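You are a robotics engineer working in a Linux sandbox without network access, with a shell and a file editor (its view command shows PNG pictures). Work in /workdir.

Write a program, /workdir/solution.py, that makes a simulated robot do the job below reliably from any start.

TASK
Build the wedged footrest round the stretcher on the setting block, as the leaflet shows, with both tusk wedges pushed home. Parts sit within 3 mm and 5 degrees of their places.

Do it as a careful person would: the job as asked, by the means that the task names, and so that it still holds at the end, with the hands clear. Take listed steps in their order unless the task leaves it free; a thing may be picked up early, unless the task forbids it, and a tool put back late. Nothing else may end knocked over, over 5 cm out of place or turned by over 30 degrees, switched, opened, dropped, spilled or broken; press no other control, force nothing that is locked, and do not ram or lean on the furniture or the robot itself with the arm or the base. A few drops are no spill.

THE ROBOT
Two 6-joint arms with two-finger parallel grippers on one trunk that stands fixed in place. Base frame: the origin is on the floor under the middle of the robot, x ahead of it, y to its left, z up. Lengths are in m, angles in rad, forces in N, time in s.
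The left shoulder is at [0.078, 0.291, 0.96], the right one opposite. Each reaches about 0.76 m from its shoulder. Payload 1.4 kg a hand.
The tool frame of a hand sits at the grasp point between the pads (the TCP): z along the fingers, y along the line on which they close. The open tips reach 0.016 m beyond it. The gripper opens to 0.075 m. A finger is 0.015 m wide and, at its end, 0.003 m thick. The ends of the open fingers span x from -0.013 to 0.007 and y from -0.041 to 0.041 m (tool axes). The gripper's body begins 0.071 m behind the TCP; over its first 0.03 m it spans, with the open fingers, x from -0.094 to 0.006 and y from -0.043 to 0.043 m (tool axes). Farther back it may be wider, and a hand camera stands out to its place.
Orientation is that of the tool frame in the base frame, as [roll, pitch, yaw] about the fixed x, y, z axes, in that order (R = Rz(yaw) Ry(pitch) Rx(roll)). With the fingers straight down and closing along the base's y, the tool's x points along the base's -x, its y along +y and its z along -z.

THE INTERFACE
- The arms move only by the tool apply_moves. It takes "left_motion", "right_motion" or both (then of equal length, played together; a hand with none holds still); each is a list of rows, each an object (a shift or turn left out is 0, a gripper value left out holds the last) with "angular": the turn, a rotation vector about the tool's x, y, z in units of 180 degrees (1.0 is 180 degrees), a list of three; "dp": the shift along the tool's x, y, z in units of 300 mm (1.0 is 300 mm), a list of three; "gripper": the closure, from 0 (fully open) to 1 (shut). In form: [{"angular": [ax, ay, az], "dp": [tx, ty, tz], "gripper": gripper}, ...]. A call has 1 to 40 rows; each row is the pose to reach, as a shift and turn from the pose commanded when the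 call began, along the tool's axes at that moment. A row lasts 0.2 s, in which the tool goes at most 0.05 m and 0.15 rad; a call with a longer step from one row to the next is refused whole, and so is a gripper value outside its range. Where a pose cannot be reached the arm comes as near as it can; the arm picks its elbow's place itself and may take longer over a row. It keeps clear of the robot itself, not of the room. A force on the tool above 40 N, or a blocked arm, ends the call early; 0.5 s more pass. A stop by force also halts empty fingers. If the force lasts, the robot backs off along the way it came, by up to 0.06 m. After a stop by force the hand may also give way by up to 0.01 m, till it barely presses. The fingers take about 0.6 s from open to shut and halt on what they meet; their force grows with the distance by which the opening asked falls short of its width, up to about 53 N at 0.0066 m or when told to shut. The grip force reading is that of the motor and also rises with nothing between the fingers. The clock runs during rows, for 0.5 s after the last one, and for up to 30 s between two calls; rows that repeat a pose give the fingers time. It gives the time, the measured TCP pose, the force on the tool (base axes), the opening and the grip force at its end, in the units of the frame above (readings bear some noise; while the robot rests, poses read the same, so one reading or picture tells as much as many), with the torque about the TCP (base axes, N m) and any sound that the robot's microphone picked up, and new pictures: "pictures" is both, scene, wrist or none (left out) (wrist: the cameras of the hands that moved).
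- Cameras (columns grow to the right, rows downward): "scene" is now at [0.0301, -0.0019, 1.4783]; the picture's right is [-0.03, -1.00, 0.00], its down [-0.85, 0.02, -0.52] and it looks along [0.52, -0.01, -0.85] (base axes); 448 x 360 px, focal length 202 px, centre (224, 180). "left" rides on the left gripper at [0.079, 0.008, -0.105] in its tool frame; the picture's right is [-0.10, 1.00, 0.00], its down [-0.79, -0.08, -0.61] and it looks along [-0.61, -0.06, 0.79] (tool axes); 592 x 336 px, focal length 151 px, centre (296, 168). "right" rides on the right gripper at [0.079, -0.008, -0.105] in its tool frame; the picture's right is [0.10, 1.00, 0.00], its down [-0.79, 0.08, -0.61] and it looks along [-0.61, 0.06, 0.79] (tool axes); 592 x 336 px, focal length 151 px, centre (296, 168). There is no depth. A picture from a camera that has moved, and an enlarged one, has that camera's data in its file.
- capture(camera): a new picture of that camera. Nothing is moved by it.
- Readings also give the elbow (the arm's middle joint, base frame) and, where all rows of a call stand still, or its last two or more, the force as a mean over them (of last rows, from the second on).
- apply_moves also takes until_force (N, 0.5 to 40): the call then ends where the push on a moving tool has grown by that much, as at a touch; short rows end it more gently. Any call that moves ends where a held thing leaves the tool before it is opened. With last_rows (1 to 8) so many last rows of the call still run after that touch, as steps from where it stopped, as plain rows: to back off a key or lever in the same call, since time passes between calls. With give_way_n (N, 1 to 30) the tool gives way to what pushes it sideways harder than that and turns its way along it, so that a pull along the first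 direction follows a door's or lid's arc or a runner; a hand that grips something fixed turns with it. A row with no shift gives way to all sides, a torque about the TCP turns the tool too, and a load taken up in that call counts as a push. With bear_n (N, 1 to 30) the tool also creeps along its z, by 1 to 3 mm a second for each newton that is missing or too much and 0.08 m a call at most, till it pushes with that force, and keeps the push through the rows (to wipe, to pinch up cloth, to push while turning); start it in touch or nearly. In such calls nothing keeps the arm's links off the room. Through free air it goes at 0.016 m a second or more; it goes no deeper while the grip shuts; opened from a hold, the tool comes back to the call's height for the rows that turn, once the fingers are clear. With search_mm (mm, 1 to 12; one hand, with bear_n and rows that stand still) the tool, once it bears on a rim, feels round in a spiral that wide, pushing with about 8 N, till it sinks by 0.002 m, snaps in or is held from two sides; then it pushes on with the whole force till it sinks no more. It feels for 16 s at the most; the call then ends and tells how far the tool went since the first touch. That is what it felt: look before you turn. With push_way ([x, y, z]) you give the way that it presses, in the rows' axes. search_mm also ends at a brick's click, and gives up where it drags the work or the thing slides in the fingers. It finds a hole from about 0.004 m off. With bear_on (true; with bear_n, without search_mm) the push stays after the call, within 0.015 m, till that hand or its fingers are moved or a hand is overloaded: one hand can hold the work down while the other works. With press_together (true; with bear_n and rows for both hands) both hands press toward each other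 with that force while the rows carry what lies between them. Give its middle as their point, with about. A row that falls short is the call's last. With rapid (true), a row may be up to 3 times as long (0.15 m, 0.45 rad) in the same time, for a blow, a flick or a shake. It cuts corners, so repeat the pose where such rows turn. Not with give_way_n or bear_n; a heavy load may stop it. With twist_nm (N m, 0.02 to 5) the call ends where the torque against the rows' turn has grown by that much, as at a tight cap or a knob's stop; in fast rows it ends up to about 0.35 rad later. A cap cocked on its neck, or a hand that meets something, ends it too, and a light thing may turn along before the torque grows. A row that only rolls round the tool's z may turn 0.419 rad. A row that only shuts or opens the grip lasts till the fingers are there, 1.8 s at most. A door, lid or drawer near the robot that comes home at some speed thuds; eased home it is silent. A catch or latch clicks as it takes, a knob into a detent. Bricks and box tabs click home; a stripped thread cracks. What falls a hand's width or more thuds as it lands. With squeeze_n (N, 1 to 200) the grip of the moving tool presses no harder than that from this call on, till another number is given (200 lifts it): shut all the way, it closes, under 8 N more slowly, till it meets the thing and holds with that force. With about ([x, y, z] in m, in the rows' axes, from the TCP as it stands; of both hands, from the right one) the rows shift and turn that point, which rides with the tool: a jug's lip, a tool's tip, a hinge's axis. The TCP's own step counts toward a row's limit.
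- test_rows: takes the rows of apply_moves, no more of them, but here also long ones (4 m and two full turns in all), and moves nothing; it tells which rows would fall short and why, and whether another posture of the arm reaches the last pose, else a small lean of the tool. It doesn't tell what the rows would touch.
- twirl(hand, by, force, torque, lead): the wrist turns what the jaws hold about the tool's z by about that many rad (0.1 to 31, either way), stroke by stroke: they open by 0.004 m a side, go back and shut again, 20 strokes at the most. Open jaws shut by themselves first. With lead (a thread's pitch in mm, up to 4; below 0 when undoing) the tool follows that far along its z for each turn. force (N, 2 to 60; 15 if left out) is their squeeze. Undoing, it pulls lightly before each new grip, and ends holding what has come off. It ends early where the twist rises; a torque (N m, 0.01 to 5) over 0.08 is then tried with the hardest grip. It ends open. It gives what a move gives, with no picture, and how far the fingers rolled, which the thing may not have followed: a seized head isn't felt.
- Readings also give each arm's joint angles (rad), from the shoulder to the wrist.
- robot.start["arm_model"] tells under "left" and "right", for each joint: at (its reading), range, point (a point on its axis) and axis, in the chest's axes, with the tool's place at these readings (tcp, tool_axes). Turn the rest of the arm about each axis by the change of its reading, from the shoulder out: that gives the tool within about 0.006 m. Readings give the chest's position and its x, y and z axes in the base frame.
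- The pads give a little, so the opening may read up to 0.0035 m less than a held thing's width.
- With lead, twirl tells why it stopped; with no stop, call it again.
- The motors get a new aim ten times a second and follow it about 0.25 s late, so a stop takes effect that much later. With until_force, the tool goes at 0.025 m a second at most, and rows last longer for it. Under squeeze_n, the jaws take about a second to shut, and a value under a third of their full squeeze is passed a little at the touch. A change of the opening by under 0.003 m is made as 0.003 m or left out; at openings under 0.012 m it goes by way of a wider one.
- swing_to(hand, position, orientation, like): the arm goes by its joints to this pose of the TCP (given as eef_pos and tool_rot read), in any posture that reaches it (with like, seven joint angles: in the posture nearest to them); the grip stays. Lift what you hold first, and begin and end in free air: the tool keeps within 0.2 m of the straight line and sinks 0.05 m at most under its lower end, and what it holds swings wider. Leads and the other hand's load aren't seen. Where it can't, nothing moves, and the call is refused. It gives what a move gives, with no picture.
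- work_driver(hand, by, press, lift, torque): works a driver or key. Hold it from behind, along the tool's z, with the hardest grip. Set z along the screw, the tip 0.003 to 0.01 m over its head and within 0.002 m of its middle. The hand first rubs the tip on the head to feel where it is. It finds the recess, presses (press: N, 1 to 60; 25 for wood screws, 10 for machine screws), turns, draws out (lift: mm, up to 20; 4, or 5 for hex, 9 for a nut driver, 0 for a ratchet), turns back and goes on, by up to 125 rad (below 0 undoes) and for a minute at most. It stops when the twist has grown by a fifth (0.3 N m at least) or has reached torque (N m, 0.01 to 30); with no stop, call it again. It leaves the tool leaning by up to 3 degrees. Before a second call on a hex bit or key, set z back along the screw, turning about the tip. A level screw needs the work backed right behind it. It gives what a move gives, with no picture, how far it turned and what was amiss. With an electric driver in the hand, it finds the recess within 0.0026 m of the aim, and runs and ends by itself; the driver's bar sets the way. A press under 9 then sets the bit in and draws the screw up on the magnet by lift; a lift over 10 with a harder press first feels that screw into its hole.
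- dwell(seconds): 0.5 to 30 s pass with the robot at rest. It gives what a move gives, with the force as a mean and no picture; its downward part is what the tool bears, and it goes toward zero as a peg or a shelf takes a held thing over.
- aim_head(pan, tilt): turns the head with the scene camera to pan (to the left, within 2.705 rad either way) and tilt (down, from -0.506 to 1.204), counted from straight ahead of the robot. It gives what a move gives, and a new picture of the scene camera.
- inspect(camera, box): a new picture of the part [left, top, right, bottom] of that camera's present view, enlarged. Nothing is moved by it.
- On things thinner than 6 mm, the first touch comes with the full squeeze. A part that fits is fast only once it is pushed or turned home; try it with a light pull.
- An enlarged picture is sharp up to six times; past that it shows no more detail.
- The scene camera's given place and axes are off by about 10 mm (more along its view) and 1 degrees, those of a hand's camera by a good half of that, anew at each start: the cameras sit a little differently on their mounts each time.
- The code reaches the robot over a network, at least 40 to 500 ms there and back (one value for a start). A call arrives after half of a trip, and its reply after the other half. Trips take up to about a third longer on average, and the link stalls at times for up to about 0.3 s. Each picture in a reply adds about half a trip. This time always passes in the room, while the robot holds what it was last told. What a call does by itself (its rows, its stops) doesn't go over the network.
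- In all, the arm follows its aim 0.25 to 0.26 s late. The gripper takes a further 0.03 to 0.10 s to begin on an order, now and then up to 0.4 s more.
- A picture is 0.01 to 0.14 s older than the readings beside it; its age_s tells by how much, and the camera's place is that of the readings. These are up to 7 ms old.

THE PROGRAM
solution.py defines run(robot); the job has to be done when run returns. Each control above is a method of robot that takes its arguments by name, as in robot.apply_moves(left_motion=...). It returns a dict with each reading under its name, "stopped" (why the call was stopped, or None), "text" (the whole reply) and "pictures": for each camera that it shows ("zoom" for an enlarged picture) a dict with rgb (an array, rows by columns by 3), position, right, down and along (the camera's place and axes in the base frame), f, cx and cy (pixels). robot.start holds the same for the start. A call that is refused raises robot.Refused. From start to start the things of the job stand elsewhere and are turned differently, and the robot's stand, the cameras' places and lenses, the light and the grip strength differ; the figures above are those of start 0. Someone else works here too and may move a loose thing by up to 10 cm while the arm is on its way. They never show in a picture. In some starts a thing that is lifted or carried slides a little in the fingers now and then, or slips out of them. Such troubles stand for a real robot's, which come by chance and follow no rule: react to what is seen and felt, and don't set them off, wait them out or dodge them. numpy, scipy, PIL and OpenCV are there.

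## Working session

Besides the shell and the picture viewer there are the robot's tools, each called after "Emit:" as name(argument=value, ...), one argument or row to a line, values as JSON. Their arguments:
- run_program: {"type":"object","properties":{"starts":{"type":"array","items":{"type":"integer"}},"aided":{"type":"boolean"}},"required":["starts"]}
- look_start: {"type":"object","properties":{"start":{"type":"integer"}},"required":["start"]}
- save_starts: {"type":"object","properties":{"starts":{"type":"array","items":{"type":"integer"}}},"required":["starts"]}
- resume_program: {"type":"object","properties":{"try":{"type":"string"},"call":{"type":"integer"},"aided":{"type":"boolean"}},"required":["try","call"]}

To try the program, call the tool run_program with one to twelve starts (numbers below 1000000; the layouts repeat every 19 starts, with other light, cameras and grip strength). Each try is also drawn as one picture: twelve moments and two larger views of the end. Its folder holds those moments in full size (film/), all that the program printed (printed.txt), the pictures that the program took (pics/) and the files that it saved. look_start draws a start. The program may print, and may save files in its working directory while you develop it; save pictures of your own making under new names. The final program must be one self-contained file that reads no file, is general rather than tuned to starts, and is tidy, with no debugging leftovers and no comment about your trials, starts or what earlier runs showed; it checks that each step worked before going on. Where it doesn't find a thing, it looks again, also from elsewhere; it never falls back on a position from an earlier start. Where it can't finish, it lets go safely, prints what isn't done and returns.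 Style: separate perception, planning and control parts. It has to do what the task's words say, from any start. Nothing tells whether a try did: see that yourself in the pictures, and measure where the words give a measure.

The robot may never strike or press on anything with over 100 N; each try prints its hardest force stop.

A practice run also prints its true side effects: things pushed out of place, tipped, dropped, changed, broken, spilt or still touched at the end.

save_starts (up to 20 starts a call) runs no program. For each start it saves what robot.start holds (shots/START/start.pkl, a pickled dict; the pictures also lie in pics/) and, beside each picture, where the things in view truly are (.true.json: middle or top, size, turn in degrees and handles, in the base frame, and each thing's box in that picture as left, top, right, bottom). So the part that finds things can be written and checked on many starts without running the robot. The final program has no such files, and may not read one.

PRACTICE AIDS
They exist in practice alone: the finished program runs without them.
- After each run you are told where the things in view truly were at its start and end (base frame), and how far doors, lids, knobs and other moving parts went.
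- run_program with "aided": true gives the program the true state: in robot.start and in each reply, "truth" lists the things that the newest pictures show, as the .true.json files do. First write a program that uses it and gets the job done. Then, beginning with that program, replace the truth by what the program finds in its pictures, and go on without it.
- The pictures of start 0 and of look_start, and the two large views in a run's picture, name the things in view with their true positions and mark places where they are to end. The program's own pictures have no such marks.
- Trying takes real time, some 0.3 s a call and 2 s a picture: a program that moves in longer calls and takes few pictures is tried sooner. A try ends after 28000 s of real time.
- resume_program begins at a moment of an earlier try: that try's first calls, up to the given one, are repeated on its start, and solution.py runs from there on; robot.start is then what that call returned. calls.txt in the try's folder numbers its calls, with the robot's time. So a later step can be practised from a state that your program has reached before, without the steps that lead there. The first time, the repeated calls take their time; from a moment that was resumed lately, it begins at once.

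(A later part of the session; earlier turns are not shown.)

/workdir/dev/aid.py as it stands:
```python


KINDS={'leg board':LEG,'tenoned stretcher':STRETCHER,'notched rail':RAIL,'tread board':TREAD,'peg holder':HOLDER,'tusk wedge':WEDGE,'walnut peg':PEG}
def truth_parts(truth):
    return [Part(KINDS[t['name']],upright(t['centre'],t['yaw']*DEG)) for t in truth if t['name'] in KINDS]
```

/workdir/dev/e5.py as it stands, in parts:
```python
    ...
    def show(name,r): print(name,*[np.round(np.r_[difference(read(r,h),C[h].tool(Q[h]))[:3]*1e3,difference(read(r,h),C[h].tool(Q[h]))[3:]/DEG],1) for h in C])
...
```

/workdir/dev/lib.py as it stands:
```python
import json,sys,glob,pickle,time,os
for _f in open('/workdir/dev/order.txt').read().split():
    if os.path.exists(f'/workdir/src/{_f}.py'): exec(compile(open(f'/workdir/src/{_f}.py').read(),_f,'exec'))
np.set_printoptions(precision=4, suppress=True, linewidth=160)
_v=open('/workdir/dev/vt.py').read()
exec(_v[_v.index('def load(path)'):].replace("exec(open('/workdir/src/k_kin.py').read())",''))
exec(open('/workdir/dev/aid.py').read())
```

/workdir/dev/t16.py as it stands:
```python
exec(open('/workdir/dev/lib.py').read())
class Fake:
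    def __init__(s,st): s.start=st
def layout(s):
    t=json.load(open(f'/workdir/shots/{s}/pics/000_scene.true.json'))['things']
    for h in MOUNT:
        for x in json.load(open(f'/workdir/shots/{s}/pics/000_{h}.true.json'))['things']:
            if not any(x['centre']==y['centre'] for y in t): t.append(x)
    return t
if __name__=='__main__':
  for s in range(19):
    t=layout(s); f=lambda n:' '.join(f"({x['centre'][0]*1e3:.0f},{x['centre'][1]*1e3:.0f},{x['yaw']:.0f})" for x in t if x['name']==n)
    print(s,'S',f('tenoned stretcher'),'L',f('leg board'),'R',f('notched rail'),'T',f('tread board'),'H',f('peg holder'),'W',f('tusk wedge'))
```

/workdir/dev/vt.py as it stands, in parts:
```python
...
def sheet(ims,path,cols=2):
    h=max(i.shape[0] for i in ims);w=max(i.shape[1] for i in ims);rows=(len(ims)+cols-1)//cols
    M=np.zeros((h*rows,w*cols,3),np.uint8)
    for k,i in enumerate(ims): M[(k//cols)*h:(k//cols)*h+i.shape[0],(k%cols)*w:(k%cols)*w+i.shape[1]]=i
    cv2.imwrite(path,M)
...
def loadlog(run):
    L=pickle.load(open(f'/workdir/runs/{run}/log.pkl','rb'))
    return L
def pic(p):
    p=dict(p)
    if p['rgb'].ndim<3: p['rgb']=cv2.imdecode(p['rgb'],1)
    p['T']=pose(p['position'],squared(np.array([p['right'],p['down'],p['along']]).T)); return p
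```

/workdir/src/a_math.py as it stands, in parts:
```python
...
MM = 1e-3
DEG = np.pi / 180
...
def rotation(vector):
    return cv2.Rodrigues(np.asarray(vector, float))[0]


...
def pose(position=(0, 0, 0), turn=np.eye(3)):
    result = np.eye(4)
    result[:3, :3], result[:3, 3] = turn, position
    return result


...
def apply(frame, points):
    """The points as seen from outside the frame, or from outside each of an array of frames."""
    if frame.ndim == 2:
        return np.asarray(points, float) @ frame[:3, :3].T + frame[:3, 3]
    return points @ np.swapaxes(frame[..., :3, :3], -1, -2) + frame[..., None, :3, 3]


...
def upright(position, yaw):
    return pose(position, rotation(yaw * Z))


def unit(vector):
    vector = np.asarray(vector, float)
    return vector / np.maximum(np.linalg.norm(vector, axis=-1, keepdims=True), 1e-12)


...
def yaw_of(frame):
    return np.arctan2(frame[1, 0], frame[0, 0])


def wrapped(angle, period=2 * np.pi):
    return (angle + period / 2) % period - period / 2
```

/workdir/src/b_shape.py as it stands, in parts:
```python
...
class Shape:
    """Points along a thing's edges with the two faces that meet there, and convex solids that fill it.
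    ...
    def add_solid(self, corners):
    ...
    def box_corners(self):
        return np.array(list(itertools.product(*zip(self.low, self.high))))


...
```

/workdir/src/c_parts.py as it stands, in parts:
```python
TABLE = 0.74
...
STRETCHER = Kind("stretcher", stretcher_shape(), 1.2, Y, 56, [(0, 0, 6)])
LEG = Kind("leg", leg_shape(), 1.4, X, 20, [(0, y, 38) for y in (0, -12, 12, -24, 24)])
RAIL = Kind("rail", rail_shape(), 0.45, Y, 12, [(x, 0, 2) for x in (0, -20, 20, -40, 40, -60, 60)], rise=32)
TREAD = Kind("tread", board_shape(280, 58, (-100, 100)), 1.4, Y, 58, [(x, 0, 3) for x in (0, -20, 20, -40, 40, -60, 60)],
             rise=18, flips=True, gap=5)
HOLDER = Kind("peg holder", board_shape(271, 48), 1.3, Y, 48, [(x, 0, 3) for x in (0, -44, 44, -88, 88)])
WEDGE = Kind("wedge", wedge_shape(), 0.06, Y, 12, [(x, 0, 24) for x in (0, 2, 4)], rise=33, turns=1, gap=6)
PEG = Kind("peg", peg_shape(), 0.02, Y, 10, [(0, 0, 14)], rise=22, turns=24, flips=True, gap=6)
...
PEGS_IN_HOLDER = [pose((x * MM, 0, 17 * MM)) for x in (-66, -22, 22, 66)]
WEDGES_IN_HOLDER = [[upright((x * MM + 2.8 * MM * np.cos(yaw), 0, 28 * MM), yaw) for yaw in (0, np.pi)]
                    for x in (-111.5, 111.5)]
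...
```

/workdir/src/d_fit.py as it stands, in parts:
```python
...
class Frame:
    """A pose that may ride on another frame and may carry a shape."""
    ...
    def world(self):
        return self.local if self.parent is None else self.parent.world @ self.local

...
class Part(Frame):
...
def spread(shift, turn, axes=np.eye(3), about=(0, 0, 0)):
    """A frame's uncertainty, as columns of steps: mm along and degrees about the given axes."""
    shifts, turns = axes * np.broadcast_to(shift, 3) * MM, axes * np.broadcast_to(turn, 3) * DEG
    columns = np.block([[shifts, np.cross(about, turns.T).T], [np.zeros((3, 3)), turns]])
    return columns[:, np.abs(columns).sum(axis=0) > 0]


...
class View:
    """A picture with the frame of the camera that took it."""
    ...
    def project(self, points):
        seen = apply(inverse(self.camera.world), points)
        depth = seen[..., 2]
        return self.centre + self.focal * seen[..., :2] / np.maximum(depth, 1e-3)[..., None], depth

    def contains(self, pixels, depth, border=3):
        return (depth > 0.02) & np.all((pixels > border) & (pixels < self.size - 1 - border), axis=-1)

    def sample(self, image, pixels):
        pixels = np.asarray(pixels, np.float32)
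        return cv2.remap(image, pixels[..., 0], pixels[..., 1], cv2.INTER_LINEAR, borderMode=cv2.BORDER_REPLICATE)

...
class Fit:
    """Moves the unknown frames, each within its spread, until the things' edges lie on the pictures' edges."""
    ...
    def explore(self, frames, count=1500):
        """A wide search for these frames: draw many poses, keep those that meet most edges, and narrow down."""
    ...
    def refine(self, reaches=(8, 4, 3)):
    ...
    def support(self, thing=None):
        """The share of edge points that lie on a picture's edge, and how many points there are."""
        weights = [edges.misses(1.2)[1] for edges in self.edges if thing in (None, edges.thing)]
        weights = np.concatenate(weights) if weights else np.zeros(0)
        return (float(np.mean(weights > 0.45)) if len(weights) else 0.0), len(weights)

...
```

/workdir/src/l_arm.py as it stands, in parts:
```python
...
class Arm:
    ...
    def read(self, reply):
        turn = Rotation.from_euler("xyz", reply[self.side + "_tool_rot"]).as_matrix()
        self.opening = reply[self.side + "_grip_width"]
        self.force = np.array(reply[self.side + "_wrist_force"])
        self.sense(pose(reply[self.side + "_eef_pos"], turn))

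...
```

View /workdir/v/a.png

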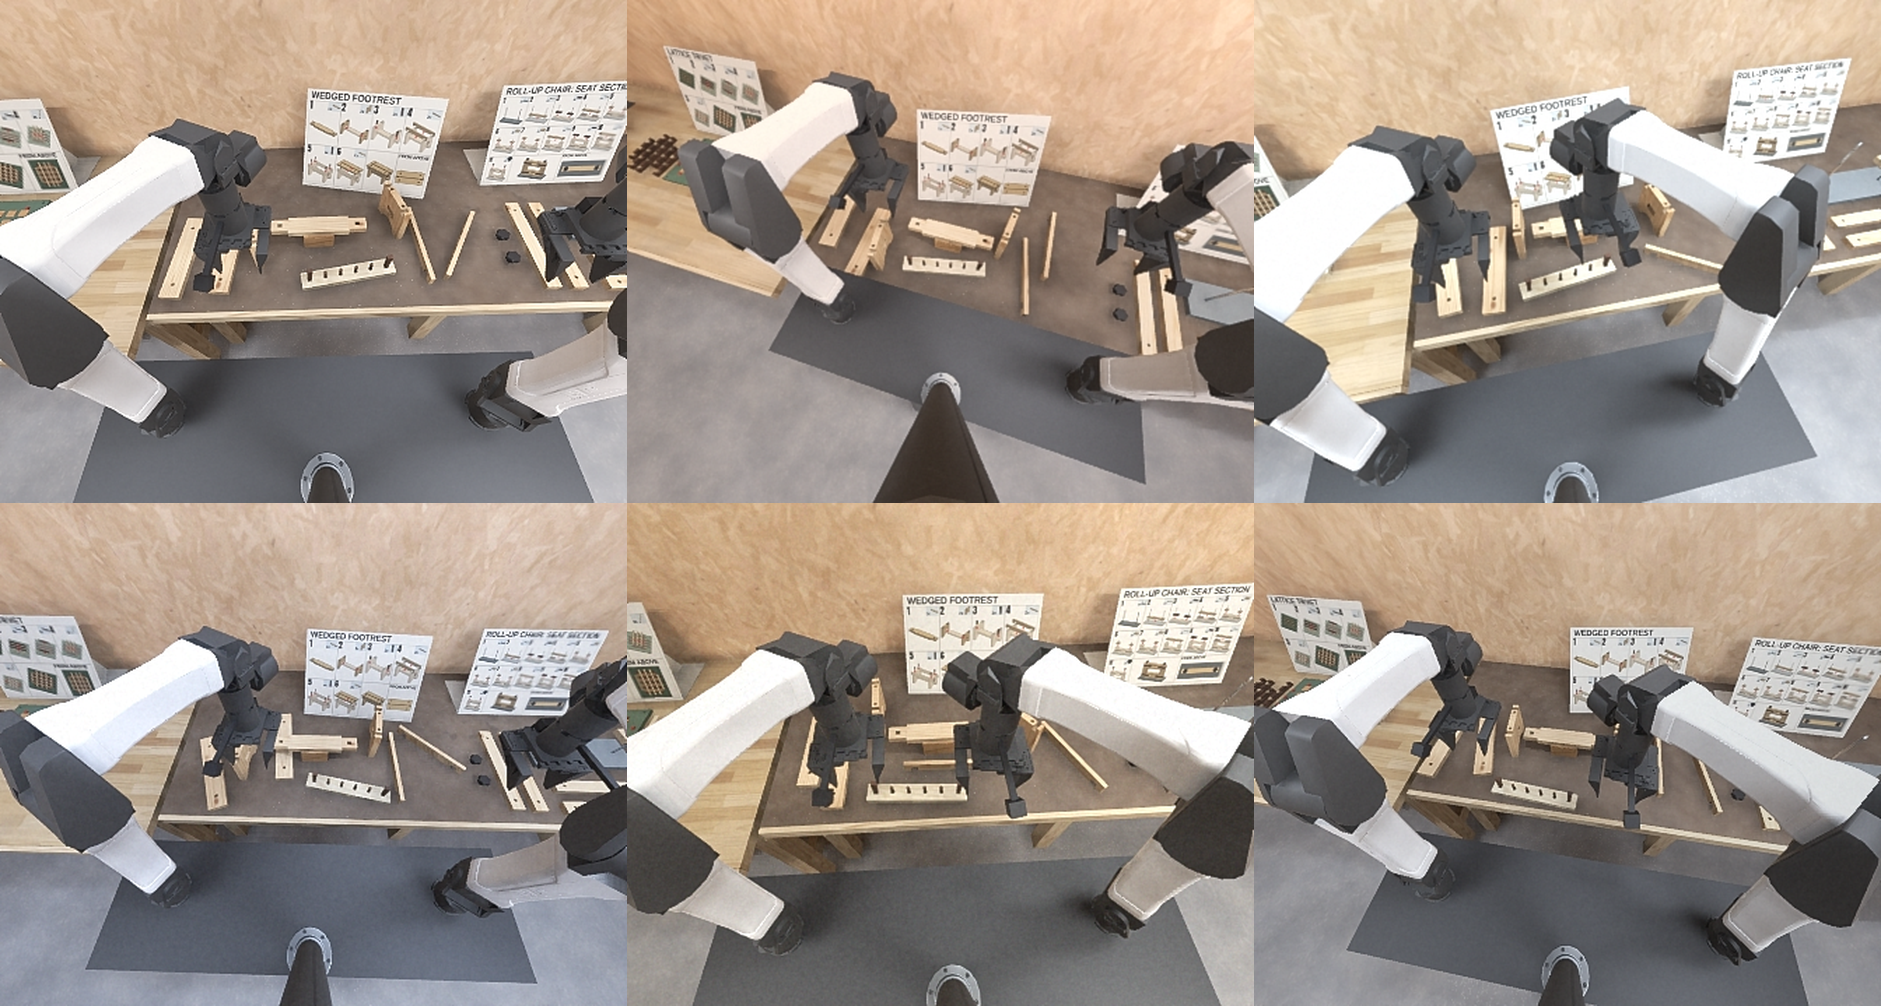

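```bash
cd /workdir && ls runs/014_start26 runs/014_start26/pics | tr '\n' ' '; cat > dev/t21.py <<'E'
exec(open('/workdir/dev/lib.py').read())
def tiles(run):
    L=loadlog(run); i=[k for k,l in enumerate(L) if l['name']=='aim_head'][0]
    whole=pic(L[i]['r']['pictures']['scene']); head=Frame(whole['T'])
    return L,head,whole,[View(pic(l['r']['pictures']['zoom']),head) for l in L[i+1:i+9]]
def ortho(views,h,cell=0.003):
    xs,ys=np.arange(0.9,0.08,-cell),np.arange(0.75,-0.85,-cell)
    P=np.stack(np.broadcast_arrays(xs[:,None],ys[None],h),-1); out=np.zeros(P.shape,np.uint8)
    for v in views:
        px,d=v.project(P); m=v.contains(px,d,0); out[m]=v.sample(cv2.GaussianBlur(v.rgb,(0,0),0.8),px)[m]
    return out
if __name__=='__main__':
    ims=[]
    for s in sys.argv[1:]:
        L,head,whole,vs=tiles(f'014_start{s}'); ims.append(ortho([View(whole,head)]+vs,0.755)[...,::-1])
    sheet(ims,'/workdir/v/a.png',3)
E
python3 dev/t21.py 19 21 22 23 25 26 27 28 24 && echo ok
```

```text
runs/014_start26: calls.txt dbg.txt film film.png log.pkl looks.pkl pics printed.txt solution.py  runs/014_start26/pics: 000_left.json 000_left.png 000_right.json 000_right.png 000_scene.json 000_scene.png 001_zoom.json 001_zoom.png 002_zoom.json 002_zoom.png 007_scene.json 007_scene.png 008_zoom.json 008_zoom.png 009_zoom.json 009_zoom.png 010_zoom.json 010_zoom.png 011_zoom.json 011_zoom.png 012_zoom.json 012_zoom.png 013_zoom.json 013_zoom.png 014_zoom.json 014_zoom.png 015_zoom.json 015_zoom.png ok
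```

View /workdir/v/a.png

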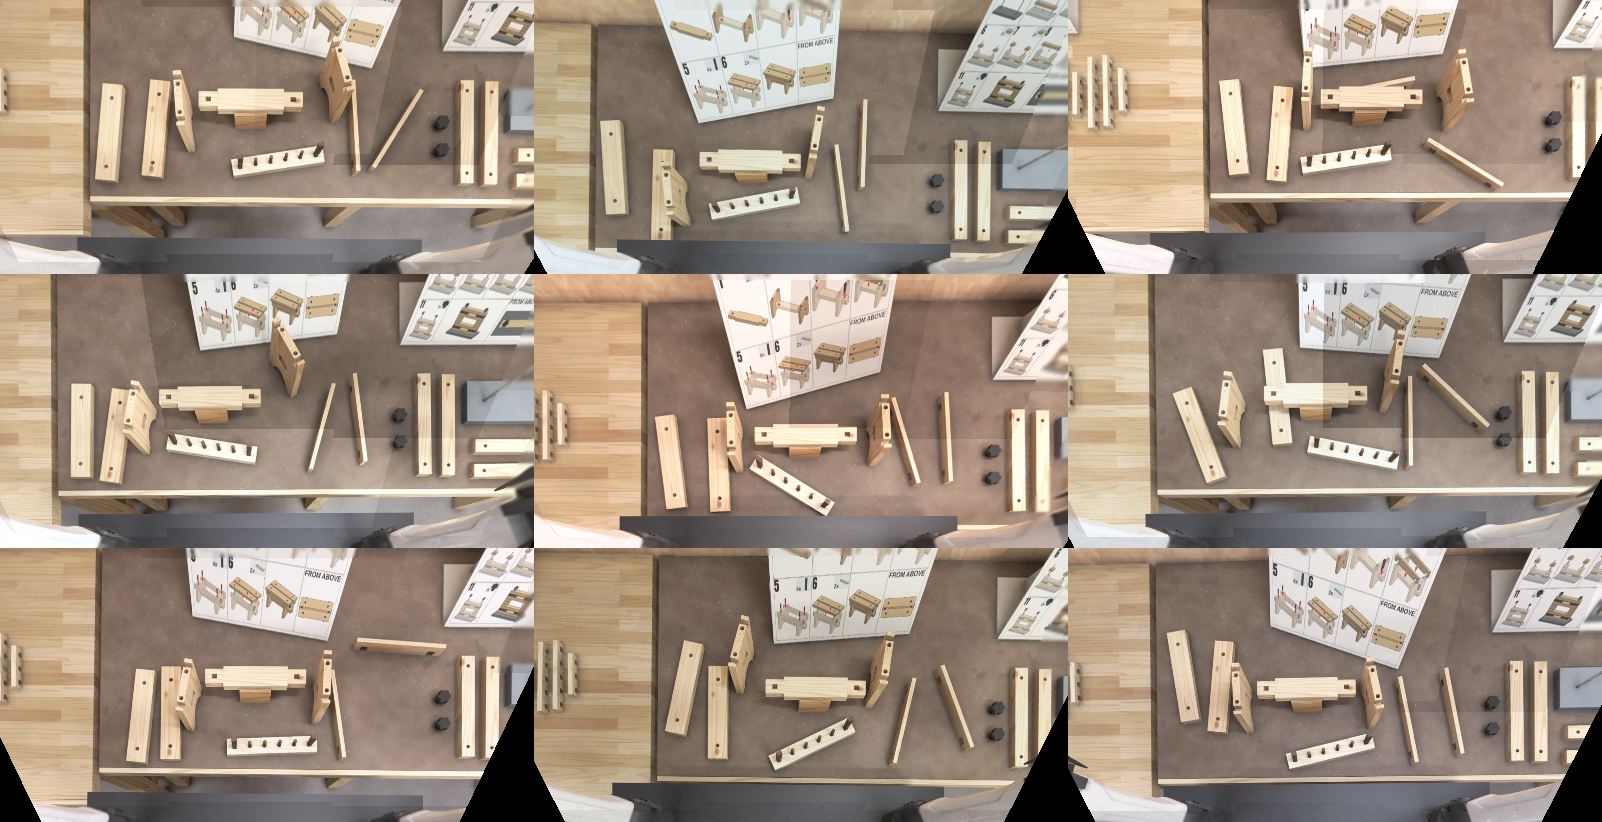

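```bash
cd /workdir && cat runs/014_start26/calls.txt | head -9; cat runs/014_start21/calls.txt | head -8; python3 - <<'E'
exec(open('/workdir/dev/lib.py').read())
L=loadlog('014_start26')
for l in L[3:7]: print(l['name'],l['r']['text'][:300].replace('\n',' | '))
E
```

```text
1 0.1 s inspect
2 0.7 s inspect
3 1.9 s swing_to
4 2.7 s swing_to
5 6.0 s apply_moves
6 7.2 s aim_head
7 7.4 s inspect
8 7.7 s inspect
9 7.9 s inspect
1 0.1 s inspect
2 0.5 s inspect
3 1.6 s swing_to
4 2.3 s swing_to
5 4.8 s apply_moves
6 6.0 s aim_head
7 6.1 s inspect
8 6.2 s inspect
swing_to clock: 1.9 | left_eef_pos: [0.2887, 0.1698, 1.0089] | left_tool_rot: [-3.141, 0.007, -3.142] | left_wrist_force: [0.4, -0.7, -0.1] | left_wrist_torque: [0.04, -0.02, 0.02] | left_grip_width: 0.075 | left_grasp_force: 0.0 | left_joint angles: [0.447, 0.113, 0.0, 1.588, 1.433, 1.574, 0.447] | left_elbow: [0.1049, 0.2
swing_to clock: 2.7 | left_eef_pos: [0.2887, 0.1698, 1.0089] | left_tool_rot: [-3.141, 0.007, -3.142] | left_wrist_force: [-0.4, -0.2, 0.3] | left_wrist_torque: [0.02, -0.01, 0.02] | left_grip_width: 0.075 | left_grasp_force: 0.1 | left_joint angles: [0.447, 0.113, 0.0, 1.588, 1.433, 1.574, 0.447] | left_elbow: [0.1049, 0.2
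apply_moves clock: 6.0 | left_eef_pos: [0.1436, 0.5509, 1.004] | left_tool_rot: [3.138, 0.004, -2.096] | left_wrist_force: [0.8, 0.9, 0.9] | left_wrist_torque: [-0.06, 0.01, 0.03] | left_grip_width: 0.075 | left_grasp_force: 0.0 | left_joint angles: [-1.218, 0.134, 0.0, 1.587, 1.417, 1.574, -0.173] | left_elbow: [0.079, 0.3519
aim_head clock: 7.2 | left_eef_pos: [0.1437, 0.5507, 1.004] | left_tool_rot: [3.138, 0.004, -2.096] | left_wrist_force: [0.2, 1.1, 0.8] | left_wrist_torque: [0.01, 0.01, 0.0] | left_grip_width: 0.075 | left_grasp_force: 0.1 | left_joint angles: [-1.218, 0.134, 0.0, 1.585, 1.417, 1.574, -0.173] | left_elbow: [0.079, 0.3519, 
```

```bash
cd /workdir && cat > src/e_survey.py <<'E'


# ======================================================================================
# Perception: a map of the table from the scene camera
# ======================================================================================

class TableMap:
    """The table as from straight above, put together from a whole view and enlarged tiles of it."""

    CELL = 3 * MM
    XS, YS = np.arange(0.09, 0.9, CELL), np.arange(-0.8, 0.75, CELL)

    def __init__(self, whole, tiles):
        self.whole, self.tiles = whole, tiles
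        self.layers, self.gains = {}, [1.0]
        for tile in tiles:
            (first, _), (second, inside) = (self.project(view, TABLE) for view in (whole, tile))
            self.gains.append(np.median(first[inside] / second[inside], axis=0))
        colours = self.colours(TABLE)
        before_robot = (self.points(TABLE)[..., 0] > 0.25) & (np.abs(self.points(TABLE)[..., 1]) < 0.45)
        brightness = colours.sum(axis=2)
        self.table_colour = np.median(colours[before_robot & (brightness < np.percentile(brightness[before_robot], 70))], axis=0)

    def points(self, height):
        return np.stack(np.broadcast_arrays(self.XS[:, None], self.YS, height), axis=-1)

    def cells(self, points):
        """Column and row in the map."""
        return (np.asarray(points)[..., 1::-1] - (self.YS[0], self.XS[0])) / self.CELL

    def project(self, view, height):
        pixels, depth = view.project(self.points(height))
        return view.sample(view.rgb, pixels).astype(np.float32) + 5, view.contains(pixels, depth, 0)

    def colours(self, height):
        if height not in self.layers:
            self.layers[height] = np.zeros((len(self.XS), len(self.YS), 3), np.float32)
            for view, gain in zip([self.whole, *self.tiles], self.gains):
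                colours, inside = self.project(view, height)
                self.layers[height][inside] = (colours * gain)[inside]
        return self.layers[height]

    def wood(self, height):
        """From 0 to 1: how much each cell looks like pale wood rather than like the table."""
        return np.clip((self.colours(height) / self.table_colour @ (1, 1, -1) - 1.12) / 0.2, 0, 1).astype(np.float32)

    def covered(self, things, height):
        """The cells in which these things show."""
        mask, eye = np.zeros((len(self.XS), len(self.YS)), np.uint8), self.whole.camera.world[:3, 3]
        for thing in things:
            sights = apply(thing.world, thing.shape.skin) - eye
            points = eye + sights * ((height - eye[2]) / np.minimum(sights[:, 2:], -0.05))
            cv2.fillConvexPoly(mask, cv2.convexHull(np.round(self.cells(points)).astype(np.int32)), 1)
        return mask > 0

    def bare(self, parts):
        """For each cell, how far it is from where the table isn't seen to be bare. The parts don't count."""
        ratio = cv2.GaussianBlur(self.colours(TABLE) / self.table_colour, (0, 0), 1)
        plain = (np.abs(ratio.mean(axis=2) - 0.95) < 0.33) & (np.abs(ratio[..., 0] / ratio[..., 2] - 1.04) < 0.16)
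        plain |= cv2.dilate(self.covered(parts, TABLE).astype(np.uint8), np.ones((9, 9))) > 0
        labels = cv2.connectedComponents(np.pad(plain[1:-1, 1:-1], 1).astype(np.uint8), connectivity=4)[1]
        top = labels == 1 + np.argmax(np.bincount(labels.ravel())[1:])
        return cv2.distanceTransform(top.astype(np.uint8), cv2.DIST_L2, 3) * self.CELL

    def candidates(self, kind, rest, known, count):
        """The likeliest poses for a part that lies as in the rest pose: pale inside its outline and dark round it."""
        corners = apply(rest, kind.shape.box_corners())
        half, (low, high) = corners[:, :2].max(axis=0), (corners[:, 2].min(), corners[:, 2].max())
        heights = (low + 0.3 * (high - low), high - 0.1 * (high - low)) if high - low > 0.05 else (low, high)
        layers = [np.where(self.covered(known, height), 0.5, self.wood(height)) for height in heights]
        footprint = np.minimum(*layers).astype(np.float32)
        span = np.arange(-int(np.hypot(*half) / self.CELL) - 5, int(np.hypot(*half) / self.CELL) + 6) * self.CELL
        yaws = np.linspace(0, np.pi, int(np.pi * half.max() / (5 * MM)), endpoint=False)
        best, best_yaw = np.full(footprint.shape, -1.0), np.zeros(footprint.shape)
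        for yaw in yaws:
            local = np.stack(np.broadcast_arrays(span[:, None], span), axis=-1) @ rotation(yaw * Z)[:2, :2]
            beyond = np.abs(local) - half
            inside, band = beyond.max(axis=2) < 0, np.abs(beyond.max(axis=2) - 7 * MM) < 4 * MM
            ends = band & (beyond[..., np.argmin(half)] < 0)
            kernel = inside / inside.sum() - 0.75 * band / band.sum() - 0.25 * ends / ends.sum()
            score = cv2.filter2D(footprint, -1, kernel.astype(np.float32), borderType=cv2.BORDER_CONSTANT)
            best, best_yaw = np.maximum(best, score), np.where(score > best, yaw, best_yaw)
        rows, columns = np.nonzero((best == cv2.dilate(best, np.ones((9, 9)))) & (best > 0.2))
        return [(best[row, column], upright((self.XS[row], self.YS[column], 0), best_yaw[row, column]) @ rest)
                for row, column in sorted(zip(rows, columns), key=lambda cell: -best[cell])[:count]]

    def leaflets(self):
        """The leaflets, as wedges that rise backward from the near edges of the large white patches."""
        ratio = self.colours(TABLE) / self.table_colour
        white = ((ratio[..., 2] > 1.45) & (ratio[..., 2] > 1.17 * ratio[..., 0])).astype(np.uint8)
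        white = cv2.morphologyEx(white, cv2.MORPH_OPEN, np.ones((2, 2)))
        white = cv2.morphologyEx(white * (self.XS[:, None] > 0.4), cv2.MORPH_CLOSE, np.ones((7, 7)))
        found = []
        for outline in cv2.findContours(white, cv2.RETR_EXTERNAL, cv2.CHAIN_APPROX_SIMPLE)[0]:
            if cv2.contourArea(outline) * self.CELL ** 2 > 0.015:
                hull = cv2.approxPolyDP(cv2.convexHull(outline), 3, True)[:, 0, ::-1] * self.CELL + (self.XS[0], self.YS[0])
                edges = [(start, end) for start, end in zip(hull, np.roll(hull, 1, axis=0)) if abs(unit(end - start)[1]) > 0.7]
                start, end = max(edges, key=lambda edge: abs(edge[1][1] - edge[0][1]) - (edge[0][0] + edge[1][0]))
                half = np.linalg.norm(end - start) / 2 / MM + 20
                profile = ((0, 0), (95, 275), (200, 275), (200, 0))
                shape = Shape(grain=100).add_solid([(x, y, z) for x, z in profile for y in (-half, half)])
                yaw = wrapped(np.arctan2(*(end - start)[::-1]) - np.pi / 2, np.pi)
                found.append(Frame(upright((*(start + end) / 2, TABLE), yaw), shape, name="leaflet"))
        return found
E
cat > dev/t22.py <<'E'
exec(open('/workdir/dev/t21.py').read().split('if __name__')[0])
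exec(open('/workdir/dev/t16.py').read().split('if __name__')[0].split('\n',1)[1])
ims=[]
for s in map(int,sys.argv[1:]):
    L,head,whole,vs=tiles(f'014_start{s}'); t0=time.time(); M=TableMap(View(whole,head),vs); T=truth_parts(layout(s%19))
    out=f'{s} '
    for kind,z in ((STRETCHER,.799),(HOLDER,.749),(LEG,.8),(TREAD,.749),(RAIL,.756)):
        C=M.candidates(kind,pose((0,0,z)),[],6)
        hit=lambda p:any(t.kind is kind and np.linalg.norm(t.world[:2,3]-p[:2,3])<0.04 and abs(wrapped(yaw_of(t.world)-yaw_of(p),np.pi))<0.15 for t in T)
        out+=kind.name[:3]+' '+' '.join(f"{c*100:.0f}{'*' if hit(p) else ''}" for c,p in C)+' | '
    print(out,f'{time.time()-t0:.1f}s',[(np.round(l.world[:2,3]*1e3),round(yaw_of(l.world)/DEG),round(l.shape.high[1]*2e3)) for l in M.leaflets()])
    im=np.dstack([M.wood(0.755)*255,np.minimum(M.bare(T),0.03)/0.03*160,M.wood(0.755)*255]).astype(np.uint8)
    for l in M.leaflets(): cv2.polylines(im,[cv2.convexHull(M.cells(apply(l.world,l.shape.box_corners())).astype(np.int32))],True,(0,255,255))
    ims.append(im[::-1,::-1])
sheet(ims[:9],'/workdir/v/a.png',3)
E
python3 dev/t22.py 19 21 22 23 25 26 27 28 24 20
```

```text
19 str 87 82 78* 70 68* 67 | peg 79 71* 67 66 64 64 | leg 79 79 75 73 72* 66 | tre 98* 92* 82 74 72 71* | rai 85 82 74 73 72 72* |  3.1s [(array([ 766., -694.]), -1, 253), (array([778., -88.]), -13, 326), (array([ 724., -332.]), -12, 114)]
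21 str 77 77 77 77 77 77 | peg 88 74 72* 68 67 67 | leg 82 77 77 77 70* 68* | tre 89* 70* 70 69 67 63 | rai 86 86 86 81 81 65 |  2.9s [(array([ 580., -635.]), -2, 370), (array([585.,  59.]), 11, 458)]
22 str 83 83 83 83 83 82 | peg 87 83 64* 63 62 61 | leg 80 70* 64 60 59 58 | tre 94* 92* 68* 65 63* 62 | rai 74 70 68 67 65 62 |  3.0s [(array([ 735., -164.]), 6, 469)]
23 str 79 76* 68 65 62* 62 | peg 97 78 77* 67 67 66 | leg 80 80 76 68 68 66 | tre 94* 79* 74 69 69 63 | rai 85 82 82 81 71 68* |  3.1s [(array([ 706., -629.]), 1, 382), (array([714., -50.]), 7, 457), (array([ 474., -731.]), 0, 178)]
25 str 82 82 77* 71 64* 64 | peg 86 81 74* 71 66 65 | leg 71 71 69 69 69 67 | tre 92* 81* 75 71 70 62 | rai 82 81 69 67 66 66 |  3.1s [(array([ 600., -719.]), 0, 202), (array([567., -86.]), 16, 464)]
26 str 84 74 71* 66 65 64 | peg 76 69 68 62 62 61 | leg 69 63 61 59 58 58 | tre 94* 82* 67 66 63 60 | rai 79 78 78 75 74 71 |  3.0s [(array([ 714., -683.]), 0, 274), (array([ 682., -154.]), -4, 464)]
27 str 76 75 75* 68 59 56 | peg 90 83 73* 69 69 68 | leg 75 74 72 71 67 66 | tre 86* 78* 78* 71 71 69 | rai 84 83 83 68 66 64 |  3.1s [(array([ 682., -696.]), -1, 247), (array([678., -28.]), -10, 457)]
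28 str 80 80 79 74* 67 63 | peg 92 87 76* 68 67 67 | leg 83 77 74 72 72 67* | tre 91* 90* 90* 69 67* 64 | rai 85 79 74 70 68 67 |  2.9s [(array([ 644., -726.]), -1, 187), (array([ 647., -172.]), 4, 452)]
24 str 73* 71 70 70 70 70 | peg 90 86 70* 69 68 63 | leg 79 78 75 74 67 65 | tre 80* 80* 76* 68 65 63 | rai 85 84 82 81 76 71 |  3.0s [(array([ 669., -667.]), 1, 307), (array([619., -45.]), -18, 448)]
20 str 76 76 76 76 76* 75 | peg 91 89 75* 67 67 66 | leg 81 74 69 67 67 65 | tre 87* 86* 71 64 63 62* | rai 83 79 79 75 70 66 |  3.0s [(array([ 657., -662.]), 0, 316), (array([601., -74.]), -9, 459)]e_survey:59: RuntimeWarning: invalid value encountered in divide
```

View /workdir/v/a.png

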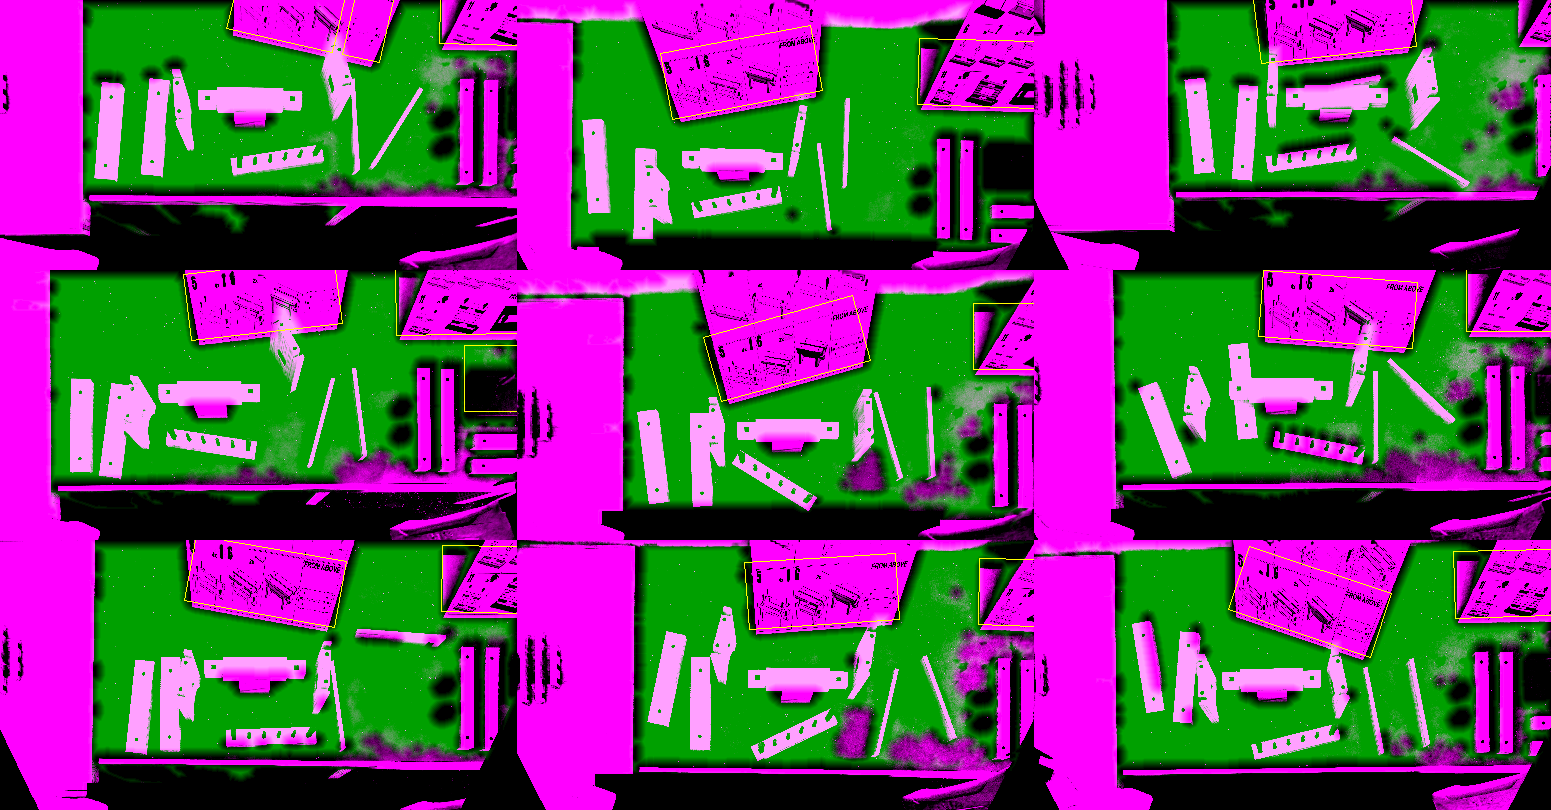

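```bash
cd /workdir && python3 - <<'E'
p='src/e_survey.py'; s=open(p).read()
a=s.index("        colours = self.colours(TABLE)\n"); b=s.index("    def points(self, height):")
s=s[:a]+'''        self.table_colour, self.plain = self.find_table()
        self.top = cv2.fillConvexPoly(np.zeros_like(self.plain), cv2.convexHull(cv2.findNonZero(self.plain)), 1) > 0
        self.leaflets = self.find_leaflets()

'''+s[b:]
a=s.index("    def wood(self, height):")
s=s[:a]+'''    def find_table(self):
        """The table's colour, which changes smoothly with the light, and the cells in which it shows."""
        tone = np.log(cv2.GaussianBlur(self.colours(TABLE), (0, 0), 1) + 1)
        x, y, _ = np.moveaxis(self.points(TABLE), -1, 0)
        terms = np.stack([x ** 0, x, y, x * x, x * y, y * y], axis=-1)
        plain = (x > 0.28) & (x < 0.6) & (np.abs(y) < 0.45)
        plain &= tone.sum(axis=2) < np.percentile(tone.sum(axis=2)[plain], 60)
        for _ in range(4):
            smooth = terms @ np.linalg.lstsq(terms[plain][::7], tone[plain][::7], rcond=None)[0]
            off = tone - smooth
            alike = (np.abs(off.mean(axis=2) + 0.04) < 0.2) & (np.abs(off[..., 0] - off[..., 2]) < 0.12)
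            alike = cv2.morphologyEx(alike.astype(np.uint8), cv2.MORPH_OPEN, np.ones((3, 3)))
            labels = cv2.connectedComponents(alike, connectivity=4)[1]
            plain = np.isin(labels, labels[plain & (labels > 0)])
        return np.exp(smooth), plain.astype(np.uint8)

'''+s[a:]
a=s.index("        ratio = cv2.GaussianBlur(self.colours(TABLE) / self.table_colour"); b=s.index("    def candidates(")
s=s[:a]+'''        free = self.plain | cv2.dilate(self.covered(parts, TABLE).astype(np.uint8), np.ones((11, 11)))
        free = cv2.morphologyEx(free, cv2.MORPH_CLOSE, np.ones((6, 6))) * self.top
        return cv2.distanceTransform(np.pad(free[1:-1, 1:-1], 1), cv2.DIST_L2, 3) * self.CELL

'''+s[b:]
s=s.replace("""np.where(self.covered(known, height), 0.5, self.wood(height)) for height in heights]
        footprint = np.minimum(*layers).astype(np.float32)""","""np.where(self.covered(known + self.leaflets, height), 0.5, self.wood(height)) for height in heights]
        footprint = np.where(self.top, np.minimum(*layers), 0.3).astype(np.float32)""")
s=s.replace(", borderType=cv2.BORDER_CONSTANT","").replace("def leaflets(self)","def find_leaflets(self)")
s=s.replace("beyond[..., np.argmin(half)] < 0)","beyond[..., np.argmin(half)] < 3 * MM)").replace("- 1.12) / 0.2","- 1.14) / 0.2")
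s=s.replace("""((ratio[..., 2] > 1.45) & (ratio[..., 2] > 1.17 * ratio[..., 0])).astype(np.uint8)""","""((ratio[..., 2] > 1.45) & (ratio[..., 2] > 1.17 * ratio[..., 0])).astype(np.uint8)""")
open(p,'w').write(s)
E
sed -i 's/M.leaflets()/M.leaflets/g' dev/t22.py; sed -i 's/M.wood(0.755)\*255\])/M.top*120])/' dev/t22.py; python3 dev/t22.py 19 21 22 23 25 26 27 28 24 20 | sed 's/array//g'
```

```text
19 str 88 82 78* 68* 59 52 | peg 77 66* 65 64 64 63 | leg 81 78 78 73 71* 69 | tre 98* 92* 75 73 58 57 | rai 82 78 68* 64 62 60 |  3.0s [(([ 897., -376.]), 0, 889)]
21 str 82 82 82 82 76* 65* | peg 84 74 73* 67 67 64* | leg 85 79 79 77 69* 69* | tre 94* 72* 71 69 67 59 | rai 89 89 89 86 86 65 |  2.9s [(([ 580., -635.]), -2, 370), (([585.,  59.]), 11, 458)]
22 str 37 35 35 34 33 31 | peg 49* 43* 42 41 36 33 | leg 49 46 39 35 33 27 | tre 39 38* 37 36 36* 33 | rai 65 57 46 42 41 38 |  3.0s [(([468., -45.]), -5, 1555)]
23 str 79 76* 66 63 62* 52 | peg 97 78 73* 68 67 64 | leg 82 80 80 70 68 64 | tre 94* 78* 69 69 59 59 | rai 89 89 86 82 64* 63 |  2.9s [(([ 706., -629.]), 1, 382), (([714., -50.]), 7, 457), (([ 474., -731.]), 0, 178)]
25 str 83 78* 70 65* 64 53 | peg 83 79 74* 66 65 60* | leg 71 71 70 70 69 68 | tre 93* 81* 71 71 60 60 | rai 69 66 66 66 66 66 |  3.1s [(([ 600., -719.]), 0, 202), (([567., -86.]), 16, 464)]
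26 str 85 74 71* 63 59* 54* | peg 75 69 66 60 59 57 | leg 63 62 60 59 58 57 | tre 95* 82* 68 63 59 53 | rai 85 83 81 79 63 63 |  2.9s [(([ 714., -683.]), 0, 274), (([ 682., -154.]), -4, 464)]
27 str 75 75* 69 67 55 54 | peg 90 83 70* 70 66 65 | leg 76 76 74 68 67 65 | tre 87* 78* 78* 71 69 61 | rai 90 90 80 80 68 64 |  3.0s [(([ 682., -696.]), -1, 247), (([678., -28.]), -10, 457)]
28 str 81 81 79 74* 64 56 | peg 91 87 74* 69 67 67 | leg 83 82 82 81 77 73 | tre 92* 90* 90* 70 68* 65 | rai 88 72 72 72 68 66 |  2.9s [(([ 644., -726.]), -1, 187), (([ 647., -172.]), 4, 452)]
24 str 73* 72 72 72 72 72 | peg 90 85 69 68* 68 59 | leg 81 78 76 74 68 68 | tre 83* 76* 66 64 57 55 | rai 89 89 88 88 64 63 |  2.9s [(([ 668., -667.]), 1, 307), (([619., -45.]), -18, 448)]
20 str 78 78 78 78 76* 75 | peg 89 88 71* 68 67 66 | leg 84 78 73 67 64 61 | tre 89* 86* 71 65 62* 60 | rai 86 80 79 79 78 78 |  3.1s [(([ 657., -662.]), 0, 316), (([601., -74.]), -9, 459)]
```

```bash
cd /workdir && python3 - <<'E'
p='dev/t22.py'; s=open(p).read()
s=s.replace("    out=f'{s} '","    out=f'{s} '; marks=[]").replace("        out+=kind.name","        marks+=[(kind,p) for c,p in C if kind in(LEG,RAIL)]\n        out+=kind.name")
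s=s.replace("    ims.append","    for k,p in marks: cv2.polylines(im,[cv2.convexHull(M.cells(apply(p,k.shape.box_corners())).astype(np.int32))],True,(0,0,255) if k is LEG else (255,255,255))\n    ims.append").replace("np.minimum(M.bare(T),0.03)/0.03*160","M.plain*120")
open(p,'w').write(s)
E
python3 dev/t22.py 19 21 22 23 25 26 >/dev/null && echo ok
```

```text
ok
```

View /workdir/v/a.png

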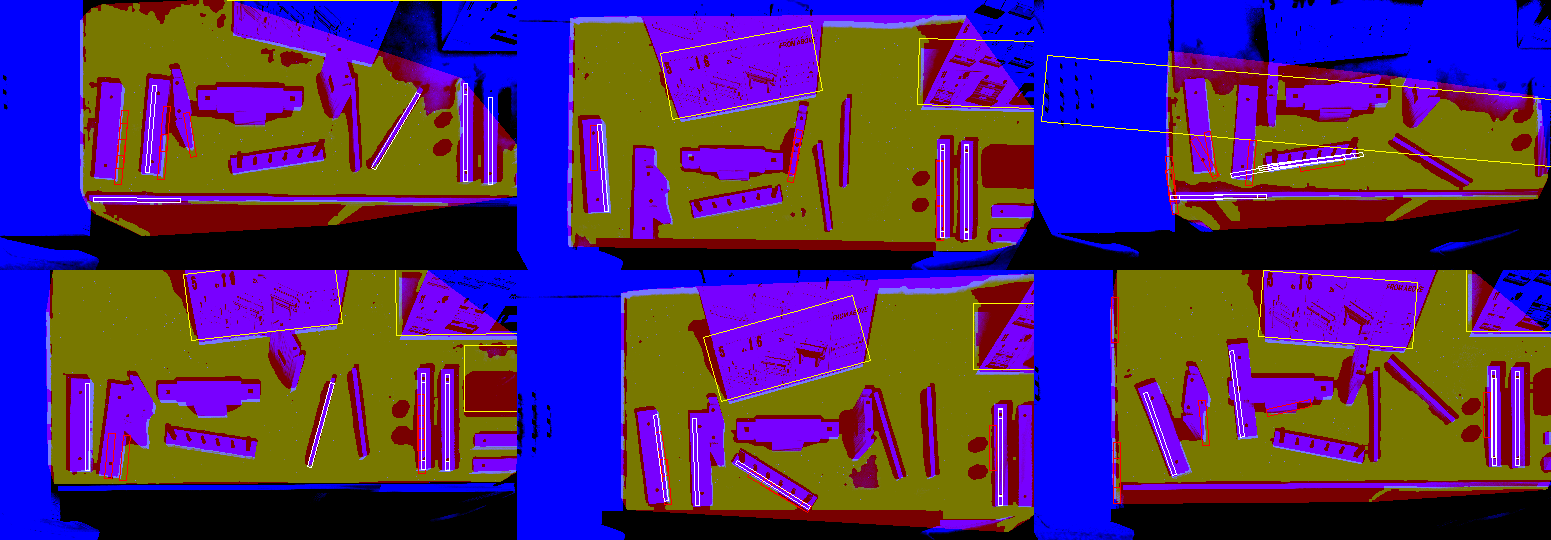

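```bash
cd /workdir && python3 - <<'E'
p='src/e_survey.py'; s=open(p).read()
a=s.index("        terms = np.stack([x ** 0"); b=s.index("    def wood(self, height):")
s=s[:a]+'''        terms, middle = np.stack([x ** 0, x, y], axis=-1), (np.abs(x - 0.5) < 0.17) & (np.abs(y) < 0.45)
        plain = middle & (tone.sum(axis=2) < np.percentile(tone.sum(axis=2)[middle], 60))
        for _ in range(3):
            smooth = terms @ np.linalg.lstsq(terms[plain][::7], tone[plain][::7], rcond=None)[0]
            off = tone - smooth
            alike = (np.abs(off.mean(axis=2) + 0.05) < 0.25) & (np.abs(off[..., 0] - off[..., 2]) < 0.12)
            alike = cv2.morphologyEx(alike.astype(np.uint8), cv2.MORPH_OPEN, np.ones((5, 5)))
            labels = cv2.connectedComponents(alike, connectivity=4)[1]
            plain = np.isin(labels, labels[middle & (labels > 0)])
        return np.exp(smooth), plain.astype(np.uint8)

'''+s[b:]
s=s.replace("""        free = cv2.morphologyEx(free, cv2.MORPH_CLOSE, np.ones((6, 6))) * self.top
""","""        free = cv2.morphologyEx(free, cv2.MORPH_CLOSE, np.ones((5, 5))) * self.top
""")
a=s.index("        rows, columns = np.nonzero((best =="); b=s.index("    def find_leaflets")
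s=s[:a]+'''        found = []
        while len(found) < count and best.max() > 0.2:
            row, column = np.unravel_index(np.argmax(best), best.shape)
            found.append(upright((self.XS[row], self.YS[column], 0), best_yaw[row, column]) @ rest)
            reach = (int(0.3 * half.max() / self.CELL), 5)
            cv2.ellipse(best, (int(column), int(row)), reach[::1 if half[0] > half[1] else -1],
                        90 - best_yaw[row, column] / DEG, 0, 360, -1, -1)
        return found

'''+s[b:]
s+='''

def furnished(part):
    """The part together with what it bears at the start."""
    if part.kind is not HOLDER:
        return [part]
    return [part, *(Part(PEG, place, part) for place in PEGS_IN_HOLDER),
            *(Part(WEDGE, places[0], part) for places in WEDGES_IN_HOLDER)]


def find_parts(table, kind, rests, count, known, screens=()):
    """Up to count parts of the kind, in any of their rest poses, whose edges show on the map."""
    found = []
    for rest in rests:
        for place in table.candidates(kind, rest, known, 4 + 3 * count):
            part = Part(kind, place)
            fit = Fit(table.tiles, furnished(part), {part: spread((5, 5, 3), (0.5, 0.5, 2.5))}, [*known, *screens])
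            share, points = fit.explore([part], 500).refine((5, 3)).support()
            found.append((share * min(1, points / 80), part))
    return sorted(found, key=lambda entry: -entry[0])
'''
open(p,'w').write(s)
E
cat > dev/t22.py <<'E'
exec(open('/workdir/dev/t21.py').read().split('if __name__')[0])
exec(open('/workdir/dev/t16.py').read().split('if __name__')[0].split('\n',1)[1])
ims=[]
for s in map(int,sys.argv[1:]):
    L,head,whole,vs=tiles(f'014_start{s}'); t0=time.time(); M=TableMap(View(whole,head),vs); T=truth_parts(layout(s%19))
    out=f'{s} '; known=[]
    for kind,z,n in ((STRETCHER,.799,1),(HOLDER,.749,1),(TREAD,.749,2),(LEG,.8,2),(RAIL,.756,2)):
        C=find_parts(M,kind,[pose((0,0,z))],n,known)
        def hit(p):
            for i,t in enumerate(T):
                if t.kind is kind and np.linalg.norm(t.world[:2,3]-p[:2,3])<0.04 and abs(wrapped(yaw_of(t.world)-yaw_of(p),np.pi))<0.15: return 'abcdefghijklmnopq'[i]
            return ''
        out+=kind.name[:3]+' '+' '.join(f"{c*100:.0f}{hit(p.world)}" for c,p in C[:5])+' | '
        known+=list({hit(p.world):p for c,p in C[::-1] if hit(p.world)}.values())
    print(out,f'{time.time()-t0:.1f}s',len(M.leaflets))
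E
python3 dev/t22.py 19 21 22 23 25 26 27 28 24 20
```

```text
19 str 95m 83 81 73 65 | peg 90n 70 58 55 55 | tre 100h 100h 99d 79h 71d | leg 95a 95a 94a 58 34 | rai 93g 78 73 70 66 |  6.9s 3
21 str 100m 71 67 64 58m | peg 94n 72 54 54 54 | tre 100h 72h 71d 71d 65h | leg 98e 98e 73e 46 46 | rai 80 74 70 65 62 |  6.6s 2
22 str 100n 78 77 62 60 | peg 92m 74 72 69 66 | tre 100h 100d 100h 100h 100d | leg 99a 98a 98a 67a 54 | rai 96 94 87 73 70 |  6.6s 1
23 str 98n 74 72 72 71 | peg 90m 66 65 58 57 | tre 100h 80d 75 74h 72 | leg 99a 45 44 42 41 | rai 98c 85 84 81 73 |  6.9s 3
25 str 100m 72 66 56 54 | peg 95n 73 69 63 57 | tre 100h 100h 93d 88 84 | leg 95a 58 42 39 39 | rai 76 71 71 65 56 |  6.8s 2
26 str 94m 85m 81 70 65 | peg 90 76 72 68 68 | tre 100d 99d 99h 78 76 | leg 98a 53 36 35 34 | rai 80 79 78 71 69 |  6.9s 2
27 str 98n 69 67 65 54 | peg 94m 72 71 67 67 | tre 100h 100h 87d 77 73h | leg 99e 42 36 34 34 | rai 81 78 77 72 69 |  6.9s 2
28 str 100m 79 76 72 67 | peg 96n 76 73 70n 68 | tre 100h 100d 100d 100h 73 | leg 99e 98a 98a 98a 51 | rai 91 90 90 90 89 |  6.5s 2
24 str 89m 78 71 69 65 | peg 97n 78 70 68 62 | tre 100h 100h 100h 98d 98d | leg 95a 53 43 41 36 | rai 82 81 75 74 66 |  6.9s 2
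20 str 99n 78 75 72 65 | peg 94m 75 66 62 61 | tre 100h 99h 98d 76 76h | leg 99a 52 37 36 33 | rai 83 83 82 80 80 |  7.2s 2
```

```bash
cd /workdir && cat > dev/t23.py <<'E'
exec(open('/workdir/dev/t21.py').read().split('if __name__')[0])
ims=[]
for s in (25,28):
    L,head,whole,vs=tiles(f'014_start{s}'); M=TableMap(View(whole,head),vs)
    crop=lambda a:cv2.resize(np.ascontiguousarray(a[50:210,70:230][::-1,::-1]).astype(np.uint8),None,fx=2.4,fy=2.4)
    g=lambda a:np.dstack([a*255]*3)
    ims+=[crop(np.clip(M.colours(0.756)[...,::-1],0,255)),crop(g(M.wood(0.756))),crop(g(np.minimum(M.wood(0.74),M.wood(0.772)))),crop(g(np.minimum(M.wood(0.776),M.wood(0.848))))]
sheet(ims,'/workdir/v/a.png',4)
E
python3 dev/t23.py && echo ok
```

```text
ok
```

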